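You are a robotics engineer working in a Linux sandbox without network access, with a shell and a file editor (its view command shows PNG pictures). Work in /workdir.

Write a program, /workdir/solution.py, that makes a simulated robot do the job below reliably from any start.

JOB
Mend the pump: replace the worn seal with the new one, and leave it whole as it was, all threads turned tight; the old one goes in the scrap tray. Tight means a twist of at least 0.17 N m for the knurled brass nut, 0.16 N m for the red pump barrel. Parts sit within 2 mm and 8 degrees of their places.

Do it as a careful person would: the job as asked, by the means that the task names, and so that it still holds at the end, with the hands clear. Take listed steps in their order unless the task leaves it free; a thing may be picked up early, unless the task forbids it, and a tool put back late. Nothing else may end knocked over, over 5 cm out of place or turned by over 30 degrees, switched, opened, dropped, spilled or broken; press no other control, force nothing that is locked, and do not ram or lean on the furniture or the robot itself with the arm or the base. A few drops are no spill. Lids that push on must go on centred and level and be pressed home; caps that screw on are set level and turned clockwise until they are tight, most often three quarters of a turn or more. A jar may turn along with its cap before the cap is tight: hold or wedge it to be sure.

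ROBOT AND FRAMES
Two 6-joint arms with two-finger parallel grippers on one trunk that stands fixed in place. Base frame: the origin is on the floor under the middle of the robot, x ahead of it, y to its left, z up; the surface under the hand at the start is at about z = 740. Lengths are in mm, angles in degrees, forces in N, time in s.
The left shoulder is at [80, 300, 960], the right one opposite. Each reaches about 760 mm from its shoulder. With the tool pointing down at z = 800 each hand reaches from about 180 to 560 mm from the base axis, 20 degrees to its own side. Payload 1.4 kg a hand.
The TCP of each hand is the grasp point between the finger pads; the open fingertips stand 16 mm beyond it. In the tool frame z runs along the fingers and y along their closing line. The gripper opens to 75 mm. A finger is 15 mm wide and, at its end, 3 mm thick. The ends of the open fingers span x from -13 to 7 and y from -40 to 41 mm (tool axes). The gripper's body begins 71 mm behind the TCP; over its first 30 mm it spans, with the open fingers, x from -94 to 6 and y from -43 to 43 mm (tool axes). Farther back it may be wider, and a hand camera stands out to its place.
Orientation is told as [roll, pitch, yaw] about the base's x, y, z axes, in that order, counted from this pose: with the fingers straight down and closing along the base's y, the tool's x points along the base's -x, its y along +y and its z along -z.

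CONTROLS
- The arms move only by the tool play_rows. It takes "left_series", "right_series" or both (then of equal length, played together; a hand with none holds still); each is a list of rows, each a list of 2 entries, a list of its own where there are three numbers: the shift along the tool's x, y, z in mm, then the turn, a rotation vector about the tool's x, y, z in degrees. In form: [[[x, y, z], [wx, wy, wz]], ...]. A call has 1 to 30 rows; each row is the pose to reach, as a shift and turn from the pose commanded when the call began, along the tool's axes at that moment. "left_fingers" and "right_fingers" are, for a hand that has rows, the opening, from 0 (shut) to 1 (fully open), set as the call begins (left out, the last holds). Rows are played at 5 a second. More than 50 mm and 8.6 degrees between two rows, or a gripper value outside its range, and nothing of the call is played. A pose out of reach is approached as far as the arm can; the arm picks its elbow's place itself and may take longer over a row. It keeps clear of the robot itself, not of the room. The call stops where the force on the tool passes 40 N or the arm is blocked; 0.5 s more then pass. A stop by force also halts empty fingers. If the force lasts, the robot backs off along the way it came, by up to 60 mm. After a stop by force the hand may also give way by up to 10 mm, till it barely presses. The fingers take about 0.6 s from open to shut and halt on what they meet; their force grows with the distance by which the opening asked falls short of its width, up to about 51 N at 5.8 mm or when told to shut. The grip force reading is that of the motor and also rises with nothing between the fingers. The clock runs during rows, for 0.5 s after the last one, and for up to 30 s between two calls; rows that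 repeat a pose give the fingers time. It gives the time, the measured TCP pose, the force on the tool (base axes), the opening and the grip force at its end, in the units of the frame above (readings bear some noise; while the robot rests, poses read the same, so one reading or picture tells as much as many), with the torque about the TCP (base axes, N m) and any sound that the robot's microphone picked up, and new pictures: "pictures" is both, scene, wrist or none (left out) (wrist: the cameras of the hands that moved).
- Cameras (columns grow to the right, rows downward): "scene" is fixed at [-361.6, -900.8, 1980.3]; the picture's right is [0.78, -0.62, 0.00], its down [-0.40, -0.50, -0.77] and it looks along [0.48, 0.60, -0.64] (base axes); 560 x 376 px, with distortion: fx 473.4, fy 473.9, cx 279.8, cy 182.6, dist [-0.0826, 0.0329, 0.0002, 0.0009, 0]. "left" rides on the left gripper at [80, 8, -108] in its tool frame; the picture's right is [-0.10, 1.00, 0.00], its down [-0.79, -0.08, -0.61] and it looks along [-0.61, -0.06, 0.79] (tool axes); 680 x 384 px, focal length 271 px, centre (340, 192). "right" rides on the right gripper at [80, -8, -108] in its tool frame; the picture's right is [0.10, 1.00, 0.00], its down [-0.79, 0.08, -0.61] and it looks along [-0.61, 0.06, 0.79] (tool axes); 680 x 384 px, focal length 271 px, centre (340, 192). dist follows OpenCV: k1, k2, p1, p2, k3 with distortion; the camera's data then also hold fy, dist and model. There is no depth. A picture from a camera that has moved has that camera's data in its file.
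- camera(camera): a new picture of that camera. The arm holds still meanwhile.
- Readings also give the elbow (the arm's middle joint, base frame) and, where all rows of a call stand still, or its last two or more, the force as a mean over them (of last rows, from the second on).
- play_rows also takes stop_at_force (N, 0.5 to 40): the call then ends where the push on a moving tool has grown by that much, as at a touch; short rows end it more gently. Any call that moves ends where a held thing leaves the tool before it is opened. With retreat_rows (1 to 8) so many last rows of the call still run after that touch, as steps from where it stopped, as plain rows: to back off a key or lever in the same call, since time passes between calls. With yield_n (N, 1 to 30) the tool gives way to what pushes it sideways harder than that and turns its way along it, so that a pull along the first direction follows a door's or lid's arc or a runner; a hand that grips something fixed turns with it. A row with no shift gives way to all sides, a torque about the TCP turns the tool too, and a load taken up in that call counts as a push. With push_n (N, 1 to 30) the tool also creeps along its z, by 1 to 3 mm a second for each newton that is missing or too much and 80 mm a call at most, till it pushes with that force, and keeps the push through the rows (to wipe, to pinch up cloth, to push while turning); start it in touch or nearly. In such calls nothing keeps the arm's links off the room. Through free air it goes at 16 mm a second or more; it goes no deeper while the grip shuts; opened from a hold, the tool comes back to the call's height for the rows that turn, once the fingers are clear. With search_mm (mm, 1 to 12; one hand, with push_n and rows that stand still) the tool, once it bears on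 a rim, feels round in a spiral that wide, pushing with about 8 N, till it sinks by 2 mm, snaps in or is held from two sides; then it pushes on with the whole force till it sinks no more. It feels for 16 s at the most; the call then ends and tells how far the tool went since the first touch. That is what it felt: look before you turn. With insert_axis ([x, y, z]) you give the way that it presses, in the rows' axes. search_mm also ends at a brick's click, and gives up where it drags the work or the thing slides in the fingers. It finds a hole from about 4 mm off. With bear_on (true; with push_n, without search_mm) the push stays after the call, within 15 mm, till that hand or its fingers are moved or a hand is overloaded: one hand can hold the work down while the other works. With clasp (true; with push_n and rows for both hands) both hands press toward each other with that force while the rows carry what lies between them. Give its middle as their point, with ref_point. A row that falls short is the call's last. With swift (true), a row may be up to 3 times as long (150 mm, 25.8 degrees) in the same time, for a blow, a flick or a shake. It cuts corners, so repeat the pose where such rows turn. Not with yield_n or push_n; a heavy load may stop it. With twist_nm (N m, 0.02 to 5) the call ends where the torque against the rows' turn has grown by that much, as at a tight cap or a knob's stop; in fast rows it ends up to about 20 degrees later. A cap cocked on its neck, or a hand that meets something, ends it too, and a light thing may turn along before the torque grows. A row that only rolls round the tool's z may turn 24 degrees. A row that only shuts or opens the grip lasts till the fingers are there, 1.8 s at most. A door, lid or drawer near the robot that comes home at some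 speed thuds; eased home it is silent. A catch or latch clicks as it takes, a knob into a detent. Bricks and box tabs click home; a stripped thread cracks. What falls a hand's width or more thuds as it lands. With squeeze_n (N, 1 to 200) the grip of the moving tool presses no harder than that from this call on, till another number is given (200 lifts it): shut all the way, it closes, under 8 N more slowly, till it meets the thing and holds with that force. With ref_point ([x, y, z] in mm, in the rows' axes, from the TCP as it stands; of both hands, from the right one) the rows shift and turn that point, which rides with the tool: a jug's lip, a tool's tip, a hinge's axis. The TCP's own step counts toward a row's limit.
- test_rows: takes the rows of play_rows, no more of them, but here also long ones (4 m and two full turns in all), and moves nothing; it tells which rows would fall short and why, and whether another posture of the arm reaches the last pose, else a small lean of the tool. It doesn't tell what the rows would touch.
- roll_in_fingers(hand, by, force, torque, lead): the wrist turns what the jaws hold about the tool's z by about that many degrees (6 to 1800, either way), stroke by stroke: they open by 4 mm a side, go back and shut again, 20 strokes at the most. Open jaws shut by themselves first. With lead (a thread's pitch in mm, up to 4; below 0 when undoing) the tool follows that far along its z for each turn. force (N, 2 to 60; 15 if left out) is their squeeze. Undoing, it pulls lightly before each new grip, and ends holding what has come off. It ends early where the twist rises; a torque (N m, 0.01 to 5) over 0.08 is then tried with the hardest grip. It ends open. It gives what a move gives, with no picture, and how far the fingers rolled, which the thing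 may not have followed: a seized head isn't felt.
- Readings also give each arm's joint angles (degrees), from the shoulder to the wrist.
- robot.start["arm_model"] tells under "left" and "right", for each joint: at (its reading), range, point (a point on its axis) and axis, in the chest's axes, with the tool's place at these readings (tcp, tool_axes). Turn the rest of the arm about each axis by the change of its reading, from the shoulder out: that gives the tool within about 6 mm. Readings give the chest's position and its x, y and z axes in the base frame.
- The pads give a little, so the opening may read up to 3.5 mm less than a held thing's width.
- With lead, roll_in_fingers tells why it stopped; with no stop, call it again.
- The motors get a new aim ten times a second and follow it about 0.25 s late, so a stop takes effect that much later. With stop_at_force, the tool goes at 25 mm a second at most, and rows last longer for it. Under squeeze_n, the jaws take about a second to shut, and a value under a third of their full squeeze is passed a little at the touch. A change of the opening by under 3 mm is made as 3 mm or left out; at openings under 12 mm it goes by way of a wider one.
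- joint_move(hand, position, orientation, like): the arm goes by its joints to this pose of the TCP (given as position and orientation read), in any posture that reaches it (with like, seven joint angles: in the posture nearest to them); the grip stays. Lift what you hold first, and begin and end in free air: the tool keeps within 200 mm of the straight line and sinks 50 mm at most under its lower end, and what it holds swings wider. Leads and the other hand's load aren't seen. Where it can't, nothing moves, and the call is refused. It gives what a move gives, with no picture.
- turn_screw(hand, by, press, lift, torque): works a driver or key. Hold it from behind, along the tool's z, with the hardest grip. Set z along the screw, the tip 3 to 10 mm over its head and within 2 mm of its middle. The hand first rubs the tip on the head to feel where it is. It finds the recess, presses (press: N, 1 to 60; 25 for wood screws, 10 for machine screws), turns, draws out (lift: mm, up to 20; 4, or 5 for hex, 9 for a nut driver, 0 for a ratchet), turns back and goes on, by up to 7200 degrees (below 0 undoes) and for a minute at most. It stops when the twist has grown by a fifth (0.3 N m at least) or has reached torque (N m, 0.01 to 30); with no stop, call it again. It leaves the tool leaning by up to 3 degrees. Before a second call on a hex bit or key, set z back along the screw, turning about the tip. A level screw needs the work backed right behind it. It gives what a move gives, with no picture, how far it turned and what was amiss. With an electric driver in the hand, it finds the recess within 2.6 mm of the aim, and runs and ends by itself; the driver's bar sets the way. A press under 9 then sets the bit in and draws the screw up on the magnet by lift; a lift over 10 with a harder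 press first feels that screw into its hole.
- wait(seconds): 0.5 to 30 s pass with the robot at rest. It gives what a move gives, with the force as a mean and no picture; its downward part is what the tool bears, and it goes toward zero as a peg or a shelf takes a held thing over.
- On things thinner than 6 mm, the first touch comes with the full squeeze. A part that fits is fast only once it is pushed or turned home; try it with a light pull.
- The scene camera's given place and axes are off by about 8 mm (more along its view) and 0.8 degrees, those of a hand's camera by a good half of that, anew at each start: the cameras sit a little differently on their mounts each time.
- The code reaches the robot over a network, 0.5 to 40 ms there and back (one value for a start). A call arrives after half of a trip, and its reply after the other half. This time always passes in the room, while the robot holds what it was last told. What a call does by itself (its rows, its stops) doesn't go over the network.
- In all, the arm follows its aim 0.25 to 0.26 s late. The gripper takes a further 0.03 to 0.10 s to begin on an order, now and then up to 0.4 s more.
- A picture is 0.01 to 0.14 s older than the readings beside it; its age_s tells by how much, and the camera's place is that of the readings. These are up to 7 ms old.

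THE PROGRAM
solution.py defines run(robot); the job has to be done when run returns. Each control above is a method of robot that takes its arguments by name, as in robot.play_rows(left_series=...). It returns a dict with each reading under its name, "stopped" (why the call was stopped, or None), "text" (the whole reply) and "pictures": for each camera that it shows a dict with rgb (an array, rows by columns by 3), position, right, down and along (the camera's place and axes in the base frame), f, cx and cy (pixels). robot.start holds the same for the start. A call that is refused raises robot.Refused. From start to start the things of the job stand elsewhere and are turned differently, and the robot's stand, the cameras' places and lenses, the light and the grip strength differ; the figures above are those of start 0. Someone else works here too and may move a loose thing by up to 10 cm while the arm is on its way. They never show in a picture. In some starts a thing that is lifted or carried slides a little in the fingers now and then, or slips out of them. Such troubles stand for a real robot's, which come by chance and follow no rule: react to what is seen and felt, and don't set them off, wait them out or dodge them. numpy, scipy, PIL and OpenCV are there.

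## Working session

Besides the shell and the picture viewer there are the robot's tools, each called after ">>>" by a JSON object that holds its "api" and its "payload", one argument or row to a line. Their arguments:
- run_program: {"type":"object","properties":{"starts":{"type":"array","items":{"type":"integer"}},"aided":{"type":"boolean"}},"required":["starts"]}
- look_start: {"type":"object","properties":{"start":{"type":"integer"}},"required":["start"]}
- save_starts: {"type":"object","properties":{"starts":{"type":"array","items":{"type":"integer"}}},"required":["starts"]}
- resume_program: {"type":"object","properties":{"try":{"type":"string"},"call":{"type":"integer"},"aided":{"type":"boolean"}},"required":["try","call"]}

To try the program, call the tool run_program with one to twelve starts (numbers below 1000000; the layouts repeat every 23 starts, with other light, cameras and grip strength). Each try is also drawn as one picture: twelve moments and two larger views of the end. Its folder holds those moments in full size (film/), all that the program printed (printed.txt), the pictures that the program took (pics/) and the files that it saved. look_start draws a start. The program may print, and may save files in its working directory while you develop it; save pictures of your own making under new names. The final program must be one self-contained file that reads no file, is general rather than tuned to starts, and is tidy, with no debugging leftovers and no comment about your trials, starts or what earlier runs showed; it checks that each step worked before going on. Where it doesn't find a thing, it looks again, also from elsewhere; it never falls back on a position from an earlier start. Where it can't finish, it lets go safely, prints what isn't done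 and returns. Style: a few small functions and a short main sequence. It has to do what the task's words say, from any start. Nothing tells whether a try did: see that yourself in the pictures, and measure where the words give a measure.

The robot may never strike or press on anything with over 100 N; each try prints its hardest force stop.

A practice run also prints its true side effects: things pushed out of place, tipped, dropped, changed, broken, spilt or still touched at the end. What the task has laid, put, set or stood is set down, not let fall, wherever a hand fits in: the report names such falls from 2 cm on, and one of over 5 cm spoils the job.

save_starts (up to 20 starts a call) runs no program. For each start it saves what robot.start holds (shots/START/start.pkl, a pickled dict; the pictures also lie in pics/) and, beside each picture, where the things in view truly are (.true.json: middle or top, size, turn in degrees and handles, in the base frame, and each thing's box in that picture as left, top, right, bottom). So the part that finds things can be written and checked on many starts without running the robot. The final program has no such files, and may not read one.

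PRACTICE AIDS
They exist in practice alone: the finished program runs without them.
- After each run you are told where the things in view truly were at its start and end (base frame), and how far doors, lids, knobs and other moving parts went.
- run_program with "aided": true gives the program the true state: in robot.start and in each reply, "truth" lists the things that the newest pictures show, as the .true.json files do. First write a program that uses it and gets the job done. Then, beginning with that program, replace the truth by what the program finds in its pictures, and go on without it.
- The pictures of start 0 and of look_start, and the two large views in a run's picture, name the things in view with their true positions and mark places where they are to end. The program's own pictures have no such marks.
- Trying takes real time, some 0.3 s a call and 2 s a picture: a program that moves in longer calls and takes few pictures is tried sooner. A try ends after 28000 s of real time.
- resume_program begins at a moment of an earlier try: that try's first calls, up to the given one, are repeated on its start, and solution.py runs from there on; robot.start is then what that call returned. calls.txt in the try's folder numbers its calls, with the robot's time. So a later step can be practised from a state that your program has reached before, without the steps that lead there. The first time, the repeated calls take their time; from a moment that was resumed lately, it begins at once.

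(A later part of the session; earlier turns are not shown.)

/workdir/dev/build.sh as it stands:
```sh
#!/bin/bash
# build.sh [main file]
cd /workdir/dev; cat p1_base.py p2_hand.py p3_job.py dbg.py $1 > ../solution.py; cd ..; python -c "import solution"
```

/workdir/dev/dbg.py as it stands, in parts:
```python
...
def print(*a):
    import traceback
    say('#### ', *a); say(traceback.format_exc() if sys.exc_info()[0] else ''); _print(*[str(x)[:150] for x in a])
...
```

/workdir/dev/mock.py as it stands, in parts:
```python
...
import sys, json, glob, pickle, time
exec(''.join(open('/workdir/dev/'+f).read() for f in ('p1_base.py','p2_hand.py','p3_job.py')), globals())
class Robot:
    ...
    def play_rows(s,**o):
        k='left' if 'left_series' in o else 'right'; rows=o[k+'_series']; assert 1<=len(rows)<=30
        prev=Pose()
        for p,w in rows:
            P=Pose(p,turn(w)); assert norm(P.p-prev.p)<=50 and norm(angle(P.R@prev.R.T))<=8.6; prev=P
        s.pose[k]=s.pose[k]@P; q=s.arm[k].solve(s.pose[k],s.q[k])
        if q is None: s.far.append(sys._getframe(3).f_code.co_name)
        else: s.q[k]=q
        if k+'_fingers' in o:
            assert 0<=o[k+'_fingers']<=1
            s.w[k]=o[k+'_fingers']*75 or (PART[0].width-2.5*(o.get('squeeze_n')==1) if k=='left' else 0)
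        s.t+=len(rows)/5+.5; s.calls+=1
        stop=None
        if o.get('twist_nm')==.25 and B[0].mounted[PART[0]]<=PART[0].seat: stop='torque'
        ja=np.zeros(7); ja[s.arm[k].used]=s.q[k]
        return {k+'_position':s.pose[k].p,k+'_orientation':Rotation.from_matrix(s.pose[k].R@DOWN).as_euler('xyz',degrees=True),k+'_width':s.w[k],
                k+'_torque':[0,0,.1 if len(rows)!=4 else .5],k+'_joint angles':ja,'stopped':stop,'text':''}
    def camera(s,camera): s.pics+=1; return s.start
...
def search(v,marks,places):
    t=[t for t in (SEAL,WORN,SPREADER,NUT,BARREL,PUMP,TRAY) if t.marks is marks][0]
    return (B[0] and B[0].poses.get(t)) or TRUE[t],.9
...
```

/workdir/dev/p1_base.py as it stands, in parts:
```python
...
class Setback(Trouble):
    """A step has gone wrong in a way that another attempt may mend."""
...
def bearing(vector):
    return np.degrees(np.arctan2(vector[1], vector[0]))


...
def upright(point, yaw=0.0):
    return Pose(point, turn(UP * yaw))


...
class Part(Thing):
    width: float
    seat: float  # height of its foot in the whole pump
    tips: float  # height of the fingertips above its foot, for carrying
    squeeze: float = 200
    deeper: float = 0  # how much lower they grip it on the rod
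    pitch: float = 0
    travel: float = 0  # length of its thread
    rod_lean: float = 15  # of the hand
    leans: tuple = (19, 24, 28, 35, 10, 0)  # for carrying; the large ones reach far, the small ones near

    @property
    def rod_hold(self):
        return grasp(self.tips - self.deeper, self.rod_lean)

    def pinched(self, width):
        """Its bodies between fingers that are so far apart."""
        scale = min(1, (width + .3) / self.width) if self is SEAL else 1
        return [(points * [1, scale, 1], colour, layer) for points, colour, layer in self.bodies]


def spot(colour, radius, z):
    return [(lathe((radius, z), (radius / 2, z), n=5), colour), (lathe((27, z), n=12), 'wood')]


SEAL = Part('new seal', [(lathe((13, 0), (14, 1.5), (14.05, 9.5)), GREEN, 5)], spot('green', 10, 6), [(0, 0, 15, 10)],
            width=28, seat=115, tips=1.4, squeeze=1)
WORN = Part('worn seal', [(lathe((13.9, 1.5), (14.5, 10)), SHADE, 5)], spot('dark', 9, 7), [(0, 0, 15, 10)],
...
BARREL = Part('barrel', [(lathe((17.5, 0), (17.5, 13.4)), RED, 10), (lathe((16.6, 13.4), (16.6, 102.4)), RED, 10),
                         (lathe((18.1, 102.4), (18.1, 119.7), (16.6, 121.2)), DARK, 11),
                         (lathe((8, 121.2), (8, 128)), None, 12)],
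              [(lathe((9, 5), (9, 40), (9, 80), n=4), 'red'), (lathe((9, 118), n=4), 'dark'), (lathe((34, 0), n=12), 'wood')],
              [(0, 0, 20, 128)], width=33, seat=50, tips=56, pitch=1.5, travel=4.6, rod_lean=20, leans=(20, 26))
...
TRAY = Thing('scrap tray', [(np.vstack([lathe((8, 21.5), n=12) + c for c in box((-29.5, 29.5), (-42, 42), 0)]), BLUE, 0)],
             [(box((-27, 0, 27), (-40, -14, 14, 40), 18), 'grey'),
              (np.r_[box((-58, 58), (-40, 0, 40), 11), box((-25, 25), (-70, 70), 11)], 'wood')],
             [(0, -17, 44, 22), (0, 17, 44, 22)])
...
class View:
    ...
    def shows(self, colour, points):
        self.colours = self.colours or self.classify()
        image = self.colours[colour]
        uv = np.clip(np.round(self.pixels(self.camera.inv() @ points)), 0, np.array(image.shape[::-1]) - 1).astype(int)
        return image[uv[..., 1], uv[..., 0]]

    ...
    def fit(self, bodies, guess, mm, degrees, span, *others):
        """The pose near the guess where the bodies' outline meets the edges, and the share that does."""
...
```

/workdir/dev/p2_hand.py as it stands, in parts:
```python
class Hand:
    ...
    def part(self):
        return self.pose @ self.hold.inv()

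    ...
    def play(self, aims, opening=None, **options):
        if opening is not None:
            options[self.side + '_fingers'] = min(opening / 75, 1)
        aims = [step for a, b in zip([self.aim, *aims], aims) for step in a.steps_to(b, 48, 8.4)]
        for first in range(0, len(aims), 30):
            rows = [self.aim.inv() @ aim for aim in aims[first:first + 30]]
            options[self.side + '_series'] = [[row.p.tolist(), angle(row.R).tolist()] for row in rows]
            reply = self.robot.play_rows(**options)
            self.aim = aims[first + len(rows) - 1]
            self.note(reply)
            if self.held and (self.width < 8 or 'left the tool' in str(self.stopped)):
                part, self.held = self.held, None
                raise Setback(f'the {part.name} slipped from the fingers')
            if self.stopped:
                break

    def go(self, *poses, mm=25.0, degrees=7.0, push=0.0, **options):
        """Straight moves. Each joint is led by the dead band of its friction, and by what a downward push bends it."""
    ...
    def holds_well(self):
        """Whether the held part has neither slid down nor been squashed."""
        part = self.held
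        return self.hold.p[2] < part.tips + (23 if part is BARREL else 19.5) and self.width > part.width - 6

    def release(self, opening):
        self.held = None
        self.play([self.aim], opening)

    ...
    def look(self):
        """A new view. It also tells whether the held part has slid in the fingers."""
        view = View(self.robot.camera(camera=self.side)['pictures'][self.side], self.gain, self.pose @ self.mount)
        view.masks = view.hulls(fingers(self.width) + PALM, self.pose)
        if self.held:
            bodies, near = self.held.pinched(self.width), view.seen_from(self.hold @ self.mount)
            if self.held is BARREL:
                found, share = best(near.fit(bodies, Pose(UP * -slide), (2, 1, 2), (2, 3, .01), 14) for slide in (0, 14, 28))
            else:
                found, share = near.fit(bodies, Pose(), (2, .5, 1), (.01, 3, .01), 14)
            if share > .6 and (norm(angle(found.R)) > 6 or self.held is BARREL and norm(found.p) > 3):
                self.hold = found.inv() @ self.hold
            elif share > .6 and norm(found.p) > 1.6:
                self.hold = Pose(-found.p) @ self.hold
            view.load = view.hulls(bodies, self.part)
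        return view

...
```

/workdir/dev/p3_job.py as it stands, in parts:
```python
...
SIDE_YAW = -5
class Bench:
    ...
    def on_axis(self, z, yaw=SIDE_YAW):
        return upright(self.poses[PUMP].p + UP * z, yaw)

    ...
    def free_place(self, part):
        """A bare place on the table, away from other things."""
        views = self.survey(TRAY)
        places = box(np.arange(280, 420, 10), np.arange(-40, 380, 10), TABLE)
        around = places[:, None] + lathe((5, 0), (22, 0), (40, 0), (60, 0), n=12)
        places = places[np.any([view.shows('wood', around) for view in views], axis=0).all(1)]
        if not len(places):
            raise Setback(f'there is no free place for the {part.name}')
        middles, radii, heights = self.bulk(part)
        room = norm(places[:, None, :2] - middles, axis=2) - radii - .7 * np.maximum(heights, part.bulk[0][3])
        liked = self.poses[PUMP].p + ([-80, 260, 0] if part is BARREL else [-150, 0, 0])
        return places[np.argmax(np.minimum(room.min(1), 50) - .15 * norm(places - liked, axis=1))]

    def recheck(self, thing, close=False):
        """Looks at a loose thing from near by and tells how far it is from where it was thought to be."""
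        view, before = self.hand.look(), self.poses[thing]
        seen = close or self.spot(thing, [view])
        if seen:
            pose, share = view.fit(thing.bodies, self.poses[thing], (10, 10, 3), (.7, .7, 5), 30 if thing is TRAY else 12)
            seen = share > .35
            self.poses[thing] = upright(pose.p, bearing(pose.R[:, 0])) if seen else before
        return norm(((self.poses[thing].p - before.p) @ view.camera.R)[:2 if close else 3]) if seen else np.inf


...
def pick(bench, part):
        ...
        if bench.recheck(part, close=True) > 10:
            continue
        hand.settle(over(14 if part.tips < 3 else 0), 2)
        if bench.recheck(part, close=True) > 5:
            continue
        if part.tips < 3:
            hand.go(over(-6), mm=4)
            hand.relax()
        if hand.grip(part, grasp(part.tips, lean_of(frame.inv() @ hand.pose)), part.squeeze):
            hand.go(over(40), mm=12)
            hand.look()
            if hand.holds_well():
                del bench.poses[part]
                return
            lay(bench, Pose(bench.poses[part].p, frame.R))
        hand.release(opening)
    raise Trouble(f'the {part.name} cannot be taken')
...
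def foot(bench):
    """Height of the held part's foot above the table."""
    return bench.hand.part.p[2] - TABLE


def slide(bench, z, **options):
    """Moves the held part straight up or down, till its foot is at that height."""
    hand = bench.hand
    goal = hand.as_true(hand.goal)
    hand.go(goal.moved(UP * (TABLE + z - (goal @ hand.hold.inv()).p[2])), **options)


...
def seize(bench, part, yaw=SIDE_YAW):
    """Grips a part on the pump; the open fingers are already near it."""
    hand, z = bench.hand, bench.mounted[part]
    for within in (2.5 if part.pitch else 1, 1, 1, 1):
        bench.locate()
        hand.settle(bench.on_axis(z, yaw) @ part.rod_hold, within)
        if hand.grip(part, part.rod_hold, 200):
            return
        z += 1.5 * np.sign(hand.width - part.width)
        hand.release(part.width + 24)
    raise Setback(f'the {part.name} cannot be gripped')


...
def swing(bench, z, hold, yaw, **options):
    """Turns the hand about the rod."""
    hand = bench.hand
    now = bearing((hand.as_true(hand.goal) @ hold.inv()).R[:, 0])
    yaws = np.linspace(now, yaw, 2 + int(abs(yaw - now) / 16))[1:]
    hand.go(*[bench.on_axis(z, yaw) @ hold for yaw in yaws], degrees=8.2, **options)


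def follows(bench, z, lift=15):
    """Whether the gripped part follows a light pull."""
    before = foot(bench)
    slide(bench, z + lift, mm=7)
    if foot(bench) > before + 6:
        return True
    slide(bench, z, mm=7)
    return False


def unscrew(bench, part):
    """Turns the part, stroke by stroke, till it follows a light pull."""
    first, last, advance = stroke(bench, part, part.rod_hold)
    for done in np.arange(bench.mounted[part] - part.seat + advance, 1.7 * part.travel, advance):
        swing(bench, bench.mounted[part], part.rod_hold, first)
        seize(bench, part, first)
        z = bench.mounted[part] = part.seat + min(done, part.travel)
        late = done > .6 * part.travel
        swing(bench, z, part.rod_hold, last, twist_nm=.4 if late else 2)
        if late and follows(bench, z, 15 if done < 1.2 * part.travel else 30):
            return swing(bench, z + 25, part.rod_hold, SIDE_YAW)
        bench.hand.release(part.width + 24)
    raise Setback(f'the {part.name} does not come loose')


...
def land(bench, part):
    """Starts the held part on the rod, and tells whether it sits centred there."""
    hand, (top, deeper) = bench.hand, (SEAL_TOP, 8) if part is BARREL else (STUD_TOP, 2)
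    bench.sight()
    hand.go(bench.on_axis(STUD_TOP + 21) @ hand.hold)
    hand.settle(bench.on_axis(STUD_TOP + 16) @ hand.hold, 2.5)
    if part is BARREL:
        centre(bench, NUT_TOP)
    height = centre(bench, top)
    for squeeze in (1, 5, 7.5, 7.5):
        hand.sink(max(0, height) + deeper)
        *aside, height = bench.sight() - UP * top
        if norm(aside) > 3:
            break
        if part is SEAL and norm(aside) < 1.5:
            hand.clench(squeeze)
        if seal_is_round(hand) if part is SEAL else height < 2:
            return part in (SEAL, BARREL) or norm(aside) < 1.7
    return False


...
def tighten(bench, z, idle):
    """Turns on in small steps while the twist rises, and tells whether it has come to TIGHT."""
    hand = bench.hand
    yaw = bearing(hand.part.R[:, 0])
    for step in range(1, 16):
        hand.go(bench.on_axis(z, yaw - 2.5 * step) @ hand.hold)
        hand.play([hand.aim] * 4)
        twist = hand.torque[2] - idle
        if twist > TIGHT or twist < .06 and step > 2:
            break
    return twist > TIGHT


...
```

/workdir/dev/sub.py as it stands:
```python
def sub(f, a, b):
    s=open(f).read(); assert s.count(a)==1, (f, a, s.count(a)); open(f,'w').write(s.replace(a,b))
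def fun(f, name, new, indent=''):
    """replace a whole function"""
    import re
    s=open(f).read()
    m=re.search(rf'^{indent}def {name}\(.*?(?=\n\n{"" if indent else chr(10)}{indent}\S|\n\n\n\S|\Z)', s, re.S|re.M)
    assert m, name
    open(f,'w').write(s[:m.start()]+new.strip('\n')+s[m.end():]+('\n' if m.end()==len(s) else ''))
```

```bash
cd /workdir/dev; cat > ed.py <<'EOF'
from sub import *
# seal: position hold
sub('p1_base.py', "    squeeze: float = 200\n", "    pinch: float = 0  # the opening asked for carrying\n")
sub('p1_base.py', "tips=1.4, squeeze=1)", "tips=1.4, pinch=23.6)")
fun('p2_hand.py', 'grip', '''
    def grip(self, part, hold, opening=0):
        """Shuts the fingers as far as that opening, and tells whether their width is right for the part."""
        self.play([self.aim] * (4 if opening else 1), opening, squeeze_n=200)
        if -(18 if part is SEAL else 3.5) < self.width - part.width < 4.5:
            self.held, self.hold = part, hold
        return self.held is not None
''', '    ')
sub('p2_hand.py', "(23 if part is BARREL else 19.5) and self.width > part.width - 6", "(23 if part is BARREL else 20.5) and self.width > part.width - 7.5")
sub('p2_hand.py', """                part, self.held = self.held, None
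                raise Setback(f'the {part.name} slipped from the fingers')
""", """                self.lose()
""")
sub('p2_hand.py', """    def release(self, opening):
""", """    def lose(self):
        part, self.held = self.held, None
        raise Setback(f'the {part.name} is not in the fingers')

    def release(self, opening):
""")
sub('p2_hand.py', """            if share > .6 and (norm(angle""", """            if self.held is SEAL and share < .6 and not near.shows('green', bodies[0][0] * .8).any():
                self.lose()
            if share > .6 and (norm(angle""")
sub('p3_job.py', "hand.pose)), part.squeeze):", "hand.pose)), part.pinch):")
sub('p3_job.py', "hand.grip(part, part.rod_hold, 200)", "hand.grip(part, part.rod_hold)")
sub('p3_job.py', "for squeeze in (1, 5, 7.5, 7.5):", "for squeeze in (0, 5, 7.5, 7.5):")
sub('p3_job.py', "if part is SEAL and norm(aside) < 1.5:", "if part is SEAL and squeeze and norm(aside) < 1.5:")
fun('p3_job.py', 'recheck', '''
    def recheck(self, thing, close=False):
        """Looks at a loose thing from near by and tells how far it is from where it was thought to be."""
        view, before = self.hand.look(), self.poses[thing]
        least = .35 if close or self.spot(thing, [view]) else .75
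        pose, share = view.fit(thing.bodies, self.poses[thing], (10, 10, 3), (.7, .7, 5), 30 if thing is TRAY else 12)
        self.poses[thing] = upright(pose.p, bearing(pose.R[:, 0])) if share > least else before
        return norm(((pose.p - before.p) @ view.camera.R)[:2 if close else 3]) if share > least else np.inf
''', '    ')
sub('p3_job.py', """    for step in range(1, 16):
        hand.go(bench.on_axis(z, yaw - 2.5 * step) @ hand.hold)""", """    for step in range(1, 31):
        hand.go(bench.on_axis(z, yaw - 1.25 * step) @ hand.hold)""")
sub('p3_job.py', "twist < .06 and step > 2", "twist < .06 and step > 5")
sub('p3_job.py', "np.arange(280, 420, 10)", "np.arange(320, 440, 10)")
sub('p3_job.py', "if foot(bench) > before + 6:", "if foot(bench) > before + .5 * lift - 1.5:")
EOF
PYTHONPATH=. python ed.py; sed -i "s/ or (PART\[0\].width-2.5\*(o.get('squeeze_n')==1) if/ or (PART[0].width if/" mock.py; grep -n "s.w\[k\]=" mock.py; python mock.py 0 22; grep -h -B1 -A1 "follows" ../runs/051*/trace.txt | grep -E "^ *[0-9.]+ l" | head -0; cat > t_fol.py <<'EOF'
import sys,glob,re
for f in sorted(glob.glob(f'/workdir/runs/{sys.argv[1]}*/trace.txt')):
    L=[l for l in open(f) if re.match(r' *[0-9.]+ l ',l)]; out=[]
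    Z=lambda l:float(re.search(r'part=\[([^]]*)\]',l).group(1).split()[2])
    M=lambda l:float(re.search(r'miss=\[([^]]*)\]',l).group(1).split()[2])
    for a,b in zip(L,L[1:]):
        if 'follows' in b and 'follows' not in a: out.append(f"{'B' if Z(a)<100 else 'N'}{Z(b)-Z(a):.0f}/{M(b):.0f}")
    print(f.split('/')[-2],' '.join(out))
EOF
python t_fol.py 051
```

```text
20:            s.w[k]=o[k+'_fingers']*75 or (PART[0].width if k=='left' else 0)
0 {'The pump is mended.'} t 881 calls 414 pics 179 unreached set() {} 7
22 {'The pump is mended.'} t 886 calls 414 pics 179 unreached set() {} 7
051_start10 B2/13 B2/11 B2/12 B13/2 N1/12 N2/15 N2/13 N1/15 N1/12 N11/3 N2/16 B2/14
051_start12 B1/14 B1/13 B1/13 B10/4 N2/15 N1/13 N1/15 N1/13 N1/12 N16/-3 N2/16 B3/14
051_start13 B1/11 B2/13 B1/14 B11/3 N1/13 N2/13 N2/12 N2/13 N1/13 N14/-0 N2/18 B2/18
051_start20 B1/13 B1/12 B1/12 B8/6 N1/13 N1/14 N1/14 N1/14 N1/14 N12/3 N2/12 B1/11
051_start21 B2/13 B2/14 B2/14 B14/0 N2/12 N2/11 N1/12 N1/13 N2/12 N14/-1 N2/15 B3/13
051_start23 B1/12 B2/13 B2/12 B12/2 N1/13 N2/12 N1/13 N1/12 N1/12 N13/1
051_start25 B2/13 B1/12 B2/13 B11/3 N0/14 N1/14 N0/14 N1/12 N1/13 N16/-5 N2/16 B2/14
051_start28 B2/11 B1/12 B1/11 B14/-0 N2/12 N2/13 N1/13 N2/13 N2/13 N2/14 N2/12 N13/1 N3/12 B2/10
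051_start30 B1/12 B1/11 B1/12 B13/0 N1/13 N0/15 N1/13 N1/14 N1/13 N11/2 N2/15 B1/13
051_start32 B2/13 B2/13 B2/13 B11/4 N2/12 N2/12 N1/12 N1/13 N1/13 N13/1 N3/16
051_start42 B1/12 B2/12 B1/12 B9/5 B10/3 N1/13 N1/13 N1/15 N1/15 N1/12 N17/-4 N2/14 B2/13
051_start45 B2/10 B1/12 B1/11 B13/-4 N0/13 N1/15 N1/12 N1/11 N1/14 N14/-2 N2/16 B2/15
```

```bash
cd /workdir/dev; grep -n "follows\|withdraw\|####\|! " ../runs/051_start42/trace.txt | head -24 | cut -c1-260
```

```text
92:  96.7 l go<slide<follows         p=[475.3 100.3 867.4] o=[  0.3 -19.7  50.5] miss=[ 1.4  2.  12.2] F=[-6.1, 4.3, -7.8] Tz=-0.12 w=33.5 g=58.3 part=[477.5 103.5  55.9]
93:  97.8 l go<slide<follows         p=[476.5 100.4 865.9] o=[  0.1 -19.8  50.6] miss=[ 0.2  1.9 -1.3] F=[1.9, -0.7, 5.8] Tz=0.12 w=33.5 g=58.4 part=[478.9 103.6  54.4]
101: 110.9 l go<slide<follows         p=[475.4 101.  867.8] o=[  0.5 -20.1  50.2] miss=[ 1.3  1.3 12.5] F=[-7.8, 5.3, -8.8] Tz=-0.07 w=33.5 g=59.3 part=[477.6 104.7  56.3]
102: 112.1 l go<slide<follows         p=[475.9  99.9 866.5] o=[  0.2 -20.2  50.3] miss=[ 0.8  2.4 -1.2] F=[4.8, -1.5, 4.8] Tz=0.06 w=33.5 g=58.9 part=[478.5 103.4  55. ]
110: 125.0 l go<slide<follows         p=[475.1 101.  868.4] o=[  0.2 -20.1  50.3] miss=[ 1.6  1.2 12.4] F=[-12.0, 8.1, -8.6] Tz=-0.11 w=33.5 g=58.6 part=[477.7 104.5  56.9]
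111: 126.2 l go<slide<follows         p=[476.1 100.1 867.2] o=[ -0.1 -20.1  50.5] miss=[ 0.6  2.1 -1.4] F=[2.6, -1.7, 3.3] Tz=0.0 w=33.5 g=59.2 part=[479.  103.4  55.8]
119: 139.1 l go<slide<follows         p=[475.4 100.1 876.4] o=[  0.2 -19.6  50.1] miss=[1.2 2.2 4.6] F=[-1.9, 1.3, -3.3] Tz=0.01 w=33.5 g=58.8 part=[477.7 103.   64.9]
121: 144.1 l go<slide<withdraw        p=[474.4 103.9 877.1] o=[  1.2 -12.1  -4.8] miss=[0. 0. 0.] F=[5.7, -2.9, 3.0] Tz=0.04 w=33.5 g=58.8 part=[468.9 105.8  65.7]
122:       ! stopped in row 11 (left hand): the force on the tool passed its limit at 40 N (the readings are from after the stop); the commanded pose is now the measured one
123:####  Setback: the barrel does not come off
134:    withdraw(bench, part)
136:  File "solution.py", line 914, in withdraw
208: 192.2 l go<slide<follows         p=[475.7  99.9 878. ] o=[  0.1 -19.7  50. ] miss=[1.  2.3 3.1] F=[-0.2, 0.3, -2.9] Tz=-0.05 w=33.8 g=58.7 part=[478.  102.9  66.5]
210: 197.1 l go<slide<withdraw        p=[474.2 107.2 974.8] o=[  0.1 -19.8  -5.4] miss=[ 1.  -1.4  1.7] F=[-5.6, 3.1, -4.8] Tz=0.03 w=33.8 g=58.2 part=[478.2 107.  163.3]
214:       pic 28 withdraw<draw_off<take_off hold [18.38  0.07 68.01] [  0. -20.   0.] part [479.97 106.92 164.6 ] truth ([477.0, 106.0, 968.0], 73.0, 0)
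325: 368.4 l go<slide<follows         p=[476.4 102.8 891.9] o=[  0.8 -15.1  50.4] miss=[ 0.7 -0.  12.8] F=[-8.2, 5.1, -7.4] Tz=-0.12 w=23.4 g=58.7 part=[478.6 105.7 140.3]
326: 369.5 l go<slide<follows         p=[477.2 102.3 890.8] o=[ -0.  -15.3  50.6] miss=[-0.1  0.4 -1. ] F=[8.3, -3.1, 6.2] Tz=0.07 w=23.4 g=58.7 part=[479.5 105.2 139.2]
335: 385.2 l go<slide<follows         p=[477.4 104.8 892.2] o=[  0.6 -15.4  50.5] miss=[-0.4 -2.1 12.9] F=[-9.9, 6.7, -10.5] Tz=-0.08 w=22.1 g=58.9 part=[479.7 107.8 140.6]
336: 386.4 l go<slide<follows         p=[478.4 103.9 891.3] o=[ -0.  -15.5  50.7] miss=[-1.4 -1.2 -1.2] F=[10.3, -5.6, 7.1] Tz=0.03 w=22.1 g=59.3 part=[480.8 106.9 139.8]
345: 402.8 l go<slide<follows         p=[475.7 102.4 890.7] o=[  0.9 -14.7  50.1] miss=[ 1.3  0.3 14.8] F=[-13.1, 8.9, -8.6] Tz=-0.1 w=23.7 g=58.7 part=[477.9 105.2 139.1]
346: 403.9 l go<slide<follows         p=[476.9 101.6 890. ] o=[  0.1 -15.1  50.3] miss=[0.1 1.1 0.5] F=[8.4, -3.6, 4.4] Tz=0.06 w=23.7 g=59.5 part=[479.2 104.4 138.5]
356: 422.7 l go<slide<follows         p=[475.3 102.2 891.2] o=[  0.3 -14.5  50.6] miss=[ 1.8  0.5 14.8] F=[-14.6, 7.0, -8.3] Tz=-0.05 w=23.4 g=59.2 part=[477.5 105.  139.6]
357: 423.9 l go<slide<follows         p=[476.6 101.3 890.1] o=[ -0.  -14.6  50.5] miss=[0.5 1.4 0.9] F=[-2.8, 2.4, 2.5] Tz=0.1 w=23.4 g=58.6 part=[478.9 104.  138.5]
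366: 439.6 l go<slide<follows         p=[475.8 101.1 894. ] o=[  0.8 -14.7  50.3] miss=[ 1.2  1.6 12.4] F=[-7.4, 4.4, -6.5] Tz=-0.04 w=22.4 g=59.0 part=[478.  104.  142.4]
```

```bash
cd /workdir/dev; sed -n '112,121p;137,215p' ../runs/051_start42/trace.txt | grep -v "fit\|error\|^ *File\|^    [a-z]\| r go" | cut -c1-200 | sed -E 's/ +/ /g'
```

```text
 127.1 l release<unscrew<draw_off p=[474.4 101. 864.6] o=[ 0.3 -20.2 50.4] miss=[2.3 1.2 1.2] F=[1.8, -1.6, 1.4] Tz=0.0 w=57.5 g=0.1
 131.7 l go<swing<unscrew p=[481. 110.9 867.4] o=[ 0.1 -20.2 -99.8] miss=[-0.9 -1.3 -1.6] F=[-7.5, 1.3, -1.1] Tz=0.06 w=57.5 g=0.0
 pic 19 locate<seize<unscrew
 133.3 l grip<seize<unscrew p=[480.5 110.9 867.5] o=[ 0.1 -20.2 -100.1] miss=[-0.5 -1.1 -1.6] F=[-2.7, 0.8, 1.5] Tz=-0.01 w=33.5 g=59.0
 137.9 l go<swing<unscrew p=[475.2 99.6 867.9] o=[ -0. -19.6 50.1] miss=[ 1.4 2.7 -1.8] F=[-10.4, 5.5, -0.4] Tz=-0.09 w=33.5 g=58.4 part=[477.6 102.4 56.4]
 139.1 l go<slide<follows p=[475.4 100.1 876.4] o=[ 0.2 -19.6 50.1] miss=[1.2 2.2 4.6] F=[-1.9, 1.3, -3.3] Tz=0.01 w=33.5 g=58.8 part=[477.7 103. 64.9]
 141.2 l go<swing<unscrew p=[474.7 105.4 876.7] o=[ 0.6 -18.8 -4.9] miss=[ 0.5 0.5 14.3] F=[6.2, -5.1, -3.4] Tz=0.1 w=33.5 g=59.0 part=[477.5 105.8 65.2]
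 144.1 l go<slide<withdraw p=[474.4 103.9 877.1] o=[ 1.2 -12.1 -4.8] miss=[0. 0. 0.] F=[5.7, -2.9, 3.0] Tz=0.04 w=33.5 g=58.8 part=[468.9 105.8 65.7]
<run_path>.Setback: the barrel does not come off

==== SNAP recover barrel 144.1
 145.6 l relax<inspect<recover p=[474.3 104. 877.1] o=[ 1.2 -12.1 -4.8] miss=[ 0.1 -0.1 0. ] F=[6.0, -3.7, 2.3] Tz=0.07 w=33.5 g=59.4 part=[468.8 105.9 65.7]
 146.5 l release<inspect<recover p=[473.7 104.7 877. ] o=[ 1.2 -11.9 -4.7] miss=[ 0.8 -0.8 0.1] F=[2.4, -0.8, -0.5] Tz=-0.02 w=56.4 g=0.1
 147.2 l go<swing<inspect p=[472.3 105.2 876.2] o=[ 1.3 -11.7 -5.1] miss=[ 1.3 -0.5 0.8] F=[10.6, -5.0, -0.6] Tz=0.02 w=56.4 g=0.1
 148.6 l go<travel<travel p=[471.3 106.2 959.7] o=[ 1.3 -12.2 -5.3] miss=[ 2.3 -1.5 -4. ] F=[-13.4, 6.0, -5.2] Tz=-0.03 w=56.4 g=0.1
 150.3 l go<travel<travel p=[472.6 106.7 957.4] o=[ 0.6 -21.5 -5.6] miss=[ 2.3 -0.8 -0. ] F=[7.4, -2.4, 2.1] Tz=0.03 w=56.4 g=0.0
 pic 20 side_view<locate<watch
 pic 21 side_view<locate<watch
 pic 22 locate<gauge<inspect
 pic 23 side_view<gauge<inspect
 GAUGE barrel 54.61 truth ([477.0, 105.0, 858.0], -21.0, 0)
==== SNAP take_off barrel 160.9
 161.7 l go<travel<travel p=[473.1 108.3 957. ] o=[ 0.2 -21.2 -5.2] miss=[ 2.3 -0.8 -0. ] F=[6.7, -3.0, 1.6] Tz=-0.03 w=56.4 g=0.0
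 165.2 l go<travel<travel p=[294.1 292.4 973.7] o=[ 0.2 -8.2 -10.3] miss=[ 3. -1.9 -3. ] F=[2.6, -0.1, 0.5] Tz=-0.02 w=74.6 g=0.0
 pic 24 outlooks<survey<free_place
 166.2 l go<travel<travel p=[294.1 292.5 973.7] o=[ 0.2 -8.2 -10.3] miss=[ 3. -2. -3.] F=[2.7, -0.3, 0.8] Tz=0.07 w=74.6 g=0.1
 168.7 l go<travel<travel p=[325. 131.8 993. ] o=[ -0.1 -14.8 -25.1] miss=[ 1.7 -0.2 -2.4] F=[-2.4, 2.6, -2.3] Tz=-0.09 w=74.6 g=0.0
 pic 25 outlooks<survey<free_place
 search scrap tray 0.9 [333.09 -43.27] -50 truth ([329.0, -32.0, 751.0], -36.0, 0)
 search scrap tray 1.0 [331.56 -39.56] -50 truth ([329.0, -32.0, 751.0], -36.0, 0)
 search new seal 1.0 [512. -92.] -90 truth ([507.0, -90.0, 745.0], -175.0, 0)
 search new seal 0.92 [508. -88.] -90 truth ([507.0, -90.0, 745.0], -175.0, 0)
 170.0 l go<travel<travel p=[325. 131.9 993. ] o=[ -0.1 -14.8 -25.1] miss=[ 1.7 -0.3 -2.4] F=[-2.4, 3.1, -2.1] Tz=-0.05 w=74.6 g=0.0
 172.8 l go<travel<travel p=[474.2 108.2 952.7] o=[ 0.1 -20.4 -5. ] miss=[ 1. -2.3 -6.7] F=[1.3, -1.5, 1.6] Tz=-0.06 w=56.4 g=0.1
 pic 26 locate<reach_for<draw_off
 174.9 l go<reach_for<draw_off p=[473.7 105.4 873.4] o=[ 0.2 -20.2 -4.8] miss=[ 1.5 0.5 -5.3] F=[-0.4, -1.2, 2.4] Tz=-0.07 w=56.4 g=0.1
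 178.1 l go<swing<unscrew p=[478.4 110.4 870.8] o=[ 0.4 -19.8 -100. ] miss=[ 1.7 -0.8 -4.8] F=[-12.1, 5.0, -1.3] Tz=0.01 w=56.4 g=0.0
 pic 27 locate<seize<unscrew
 181.5 l shiver<settle<seize p=[477.9 110.9 866.9] o=[ -0.2 -19.8 -100.1] miss=[ 2.2 -1.2 -0.8] F=[0.5, 1.3, -0.4] Tz=-0.01 w=56.4 g=0.0
 184.6 l shiver<settle<seize p=[479. 110. 865.8] o=[ -0.1 -19.8 -99.7] miss=[ 1.1 -0.3 0.3] F=[2.3, -0.7, -0.4] Tz=0.02 w=56.4 g=0.1
 186.3 l grip<seize<unscrew p=[480.1 110.7 865.7] o=[ 0.1 -19.8 -99.8] miss=[-0. -1. 0.4] F=[3.9, -2.5, -0.8] Tz=0.04 w=33.8 g=58.7
 191.1 l go<swing<unscrew p=[475.5 99.7 868.3] o=[ -0.2 -19.5 50.1] miss=[ 1.2 2.5 -2.2] F=[4.1, -1.8, 0.0] Tz=0.01 w=33.8 g=58.8 part=[478. 102.4 56.8]
 192.2 l go<slide<follows p=[475.7 99.9 878. ] o=[ 0.1 -19.7 50. ] miss=[1. 2.3 3.1] F=[-0.2, 0.3, -2.9] Tz=-0.05 w=33.8 g=58.7 part=[478. 102.9 66.5]
 194.3 l go<swing<unscrew p=[473.8 105.9 887.5] o=[ 0.2 -19.5 -5.2] miss=[ 1.4 -0.1 3.6] F=[6.2, -3.1, -0.4] Tz=0.12 w=33.8 g=58.9 part=[477.5 105.9 76. ]
 197.1 l go<slide<withdraw p=[474.2 107.2 974.8] o=[ 0.1 -19.8 -5.4] miss=[ 1. -1.4 1.7] F=[-5.6, 3.1, -4.8] Tz=0.03 w=33.8 g=58.2 part=[478.2 107. 163.3]
 pic 28 withdraw<draw_off<take_off hold [18.38 0.07 68.01] [ 0. -20. 0.] part [479.97 106.92 164.6 ] truth ([477.0, 106.0, 968.0], 73.0, 0)
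 198.2 l go<travel<travel p=[474.2 107.2 974.8] o=[ 0.1 -19.8 -5.4] miss=[ 1. -1.4 1.7] F=[-5.7, 3.0, -3.8] Tz=0.01 w=33.8 g=58.3 part=[480. 106.9 164.6]
```

```bash
cd /workdir/dev; cat > ed.py <<'EOF'
from sub import *
sub('p3_job.py', """            return swing(bench, z + 25, part.rod_hold, SIDE_YAW)
""", """            slide(bench, z + 28, mm=7)
            return swing(bench, z + 28, part.rod_hold, SIDE_YAW)
""")
EOF
PYTHONPATH=. python ed.py; (python mock.py 0 1 2 3 4 5 6 7 8 9 10 11 > /tmp/a.txt &  python mock.py 12 13 14 15 16 17 18 19 20 21 22 > /tmp/b.txt; wait); cat /tmp/a.txt /tmp/b.txt | cut -c1-150; ./build.sh
```

```text
0 {'The pump is mended.'} t 883 calls 416 pics 179 unreached set() {} 7
1 {'The pump is mended.'} t 876 calls 416 pics 179 unreached set() {} 5
2 {'The pump is mended.'} t 875 calls 416 pics 179 unreached set() {} 7
3 {'The pump is mended.'} t 879 calls 416 pics 179 unreached set() {} 6
4 {'The pump is mended.'} t 879 calls 416 pics 179 unreached set() {} 6
5 {'The pump is mended.'} t 875 calls 416 pics 179 unreached set() {} 7
6 {'The pump is mended.'} t 877 calls 416 pics 179 unreached set() {} 7
7 {'The pump is mended.'} t 877 calls 416 pics 179 unreached set() {} 8
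8 {'The pump is mended.'} t 879 calls 416 pics 179 unreached set() {'worn seal:lay': 6} 7
9 {'The pump is mended.'} t 881 calls 416 pics 179 unreached set() {} 7
10 {'The pump is mended.'} t 881 calls 416 pics 179 unreached set() {} 6
11 {'The pump is mended.'} t 877 calls 416 pics 179 unreached set() {} 7
12 {'The pump is mended.'} t 877 calls 416 pics 179 unreached set() {} 7
13 {'The pump is mended.'} t 880 calls 416 pics 179 unreached set() {} 7
14 {'The pump is mended.'} t 880 calls 416 pics 179 unreached set() {} 7
15 {'The pump is mended.'} t 877 calls 416 pics 179 unreached set() {'worn seal:lay': 12} 6
16 {'The pump is mended.'} t 883 calls 418 pics 179 unreached set() {'new seal:settle': 6} 6
17 {'The pump is mended.'} t 879 calls 416 pics 179 unreached set() {} 5
18 {'The pump is mended.'} t 878 calls 416 pics 179 unreached set() {} 4
19 {'The pump is mended.'} t 881 calls 416 pics 179 unreached set() {} 6
20 {'The pump is mended.'} t 880 calls 416 pics 179 unreached set() {} 5
21 {'The pump is mended.'} t 876 calls 416 pics 179 unreached set() {} 5
22 {'The pump is mended.'} t 888 calls 416 pics 179 unreached set() {} 5
```

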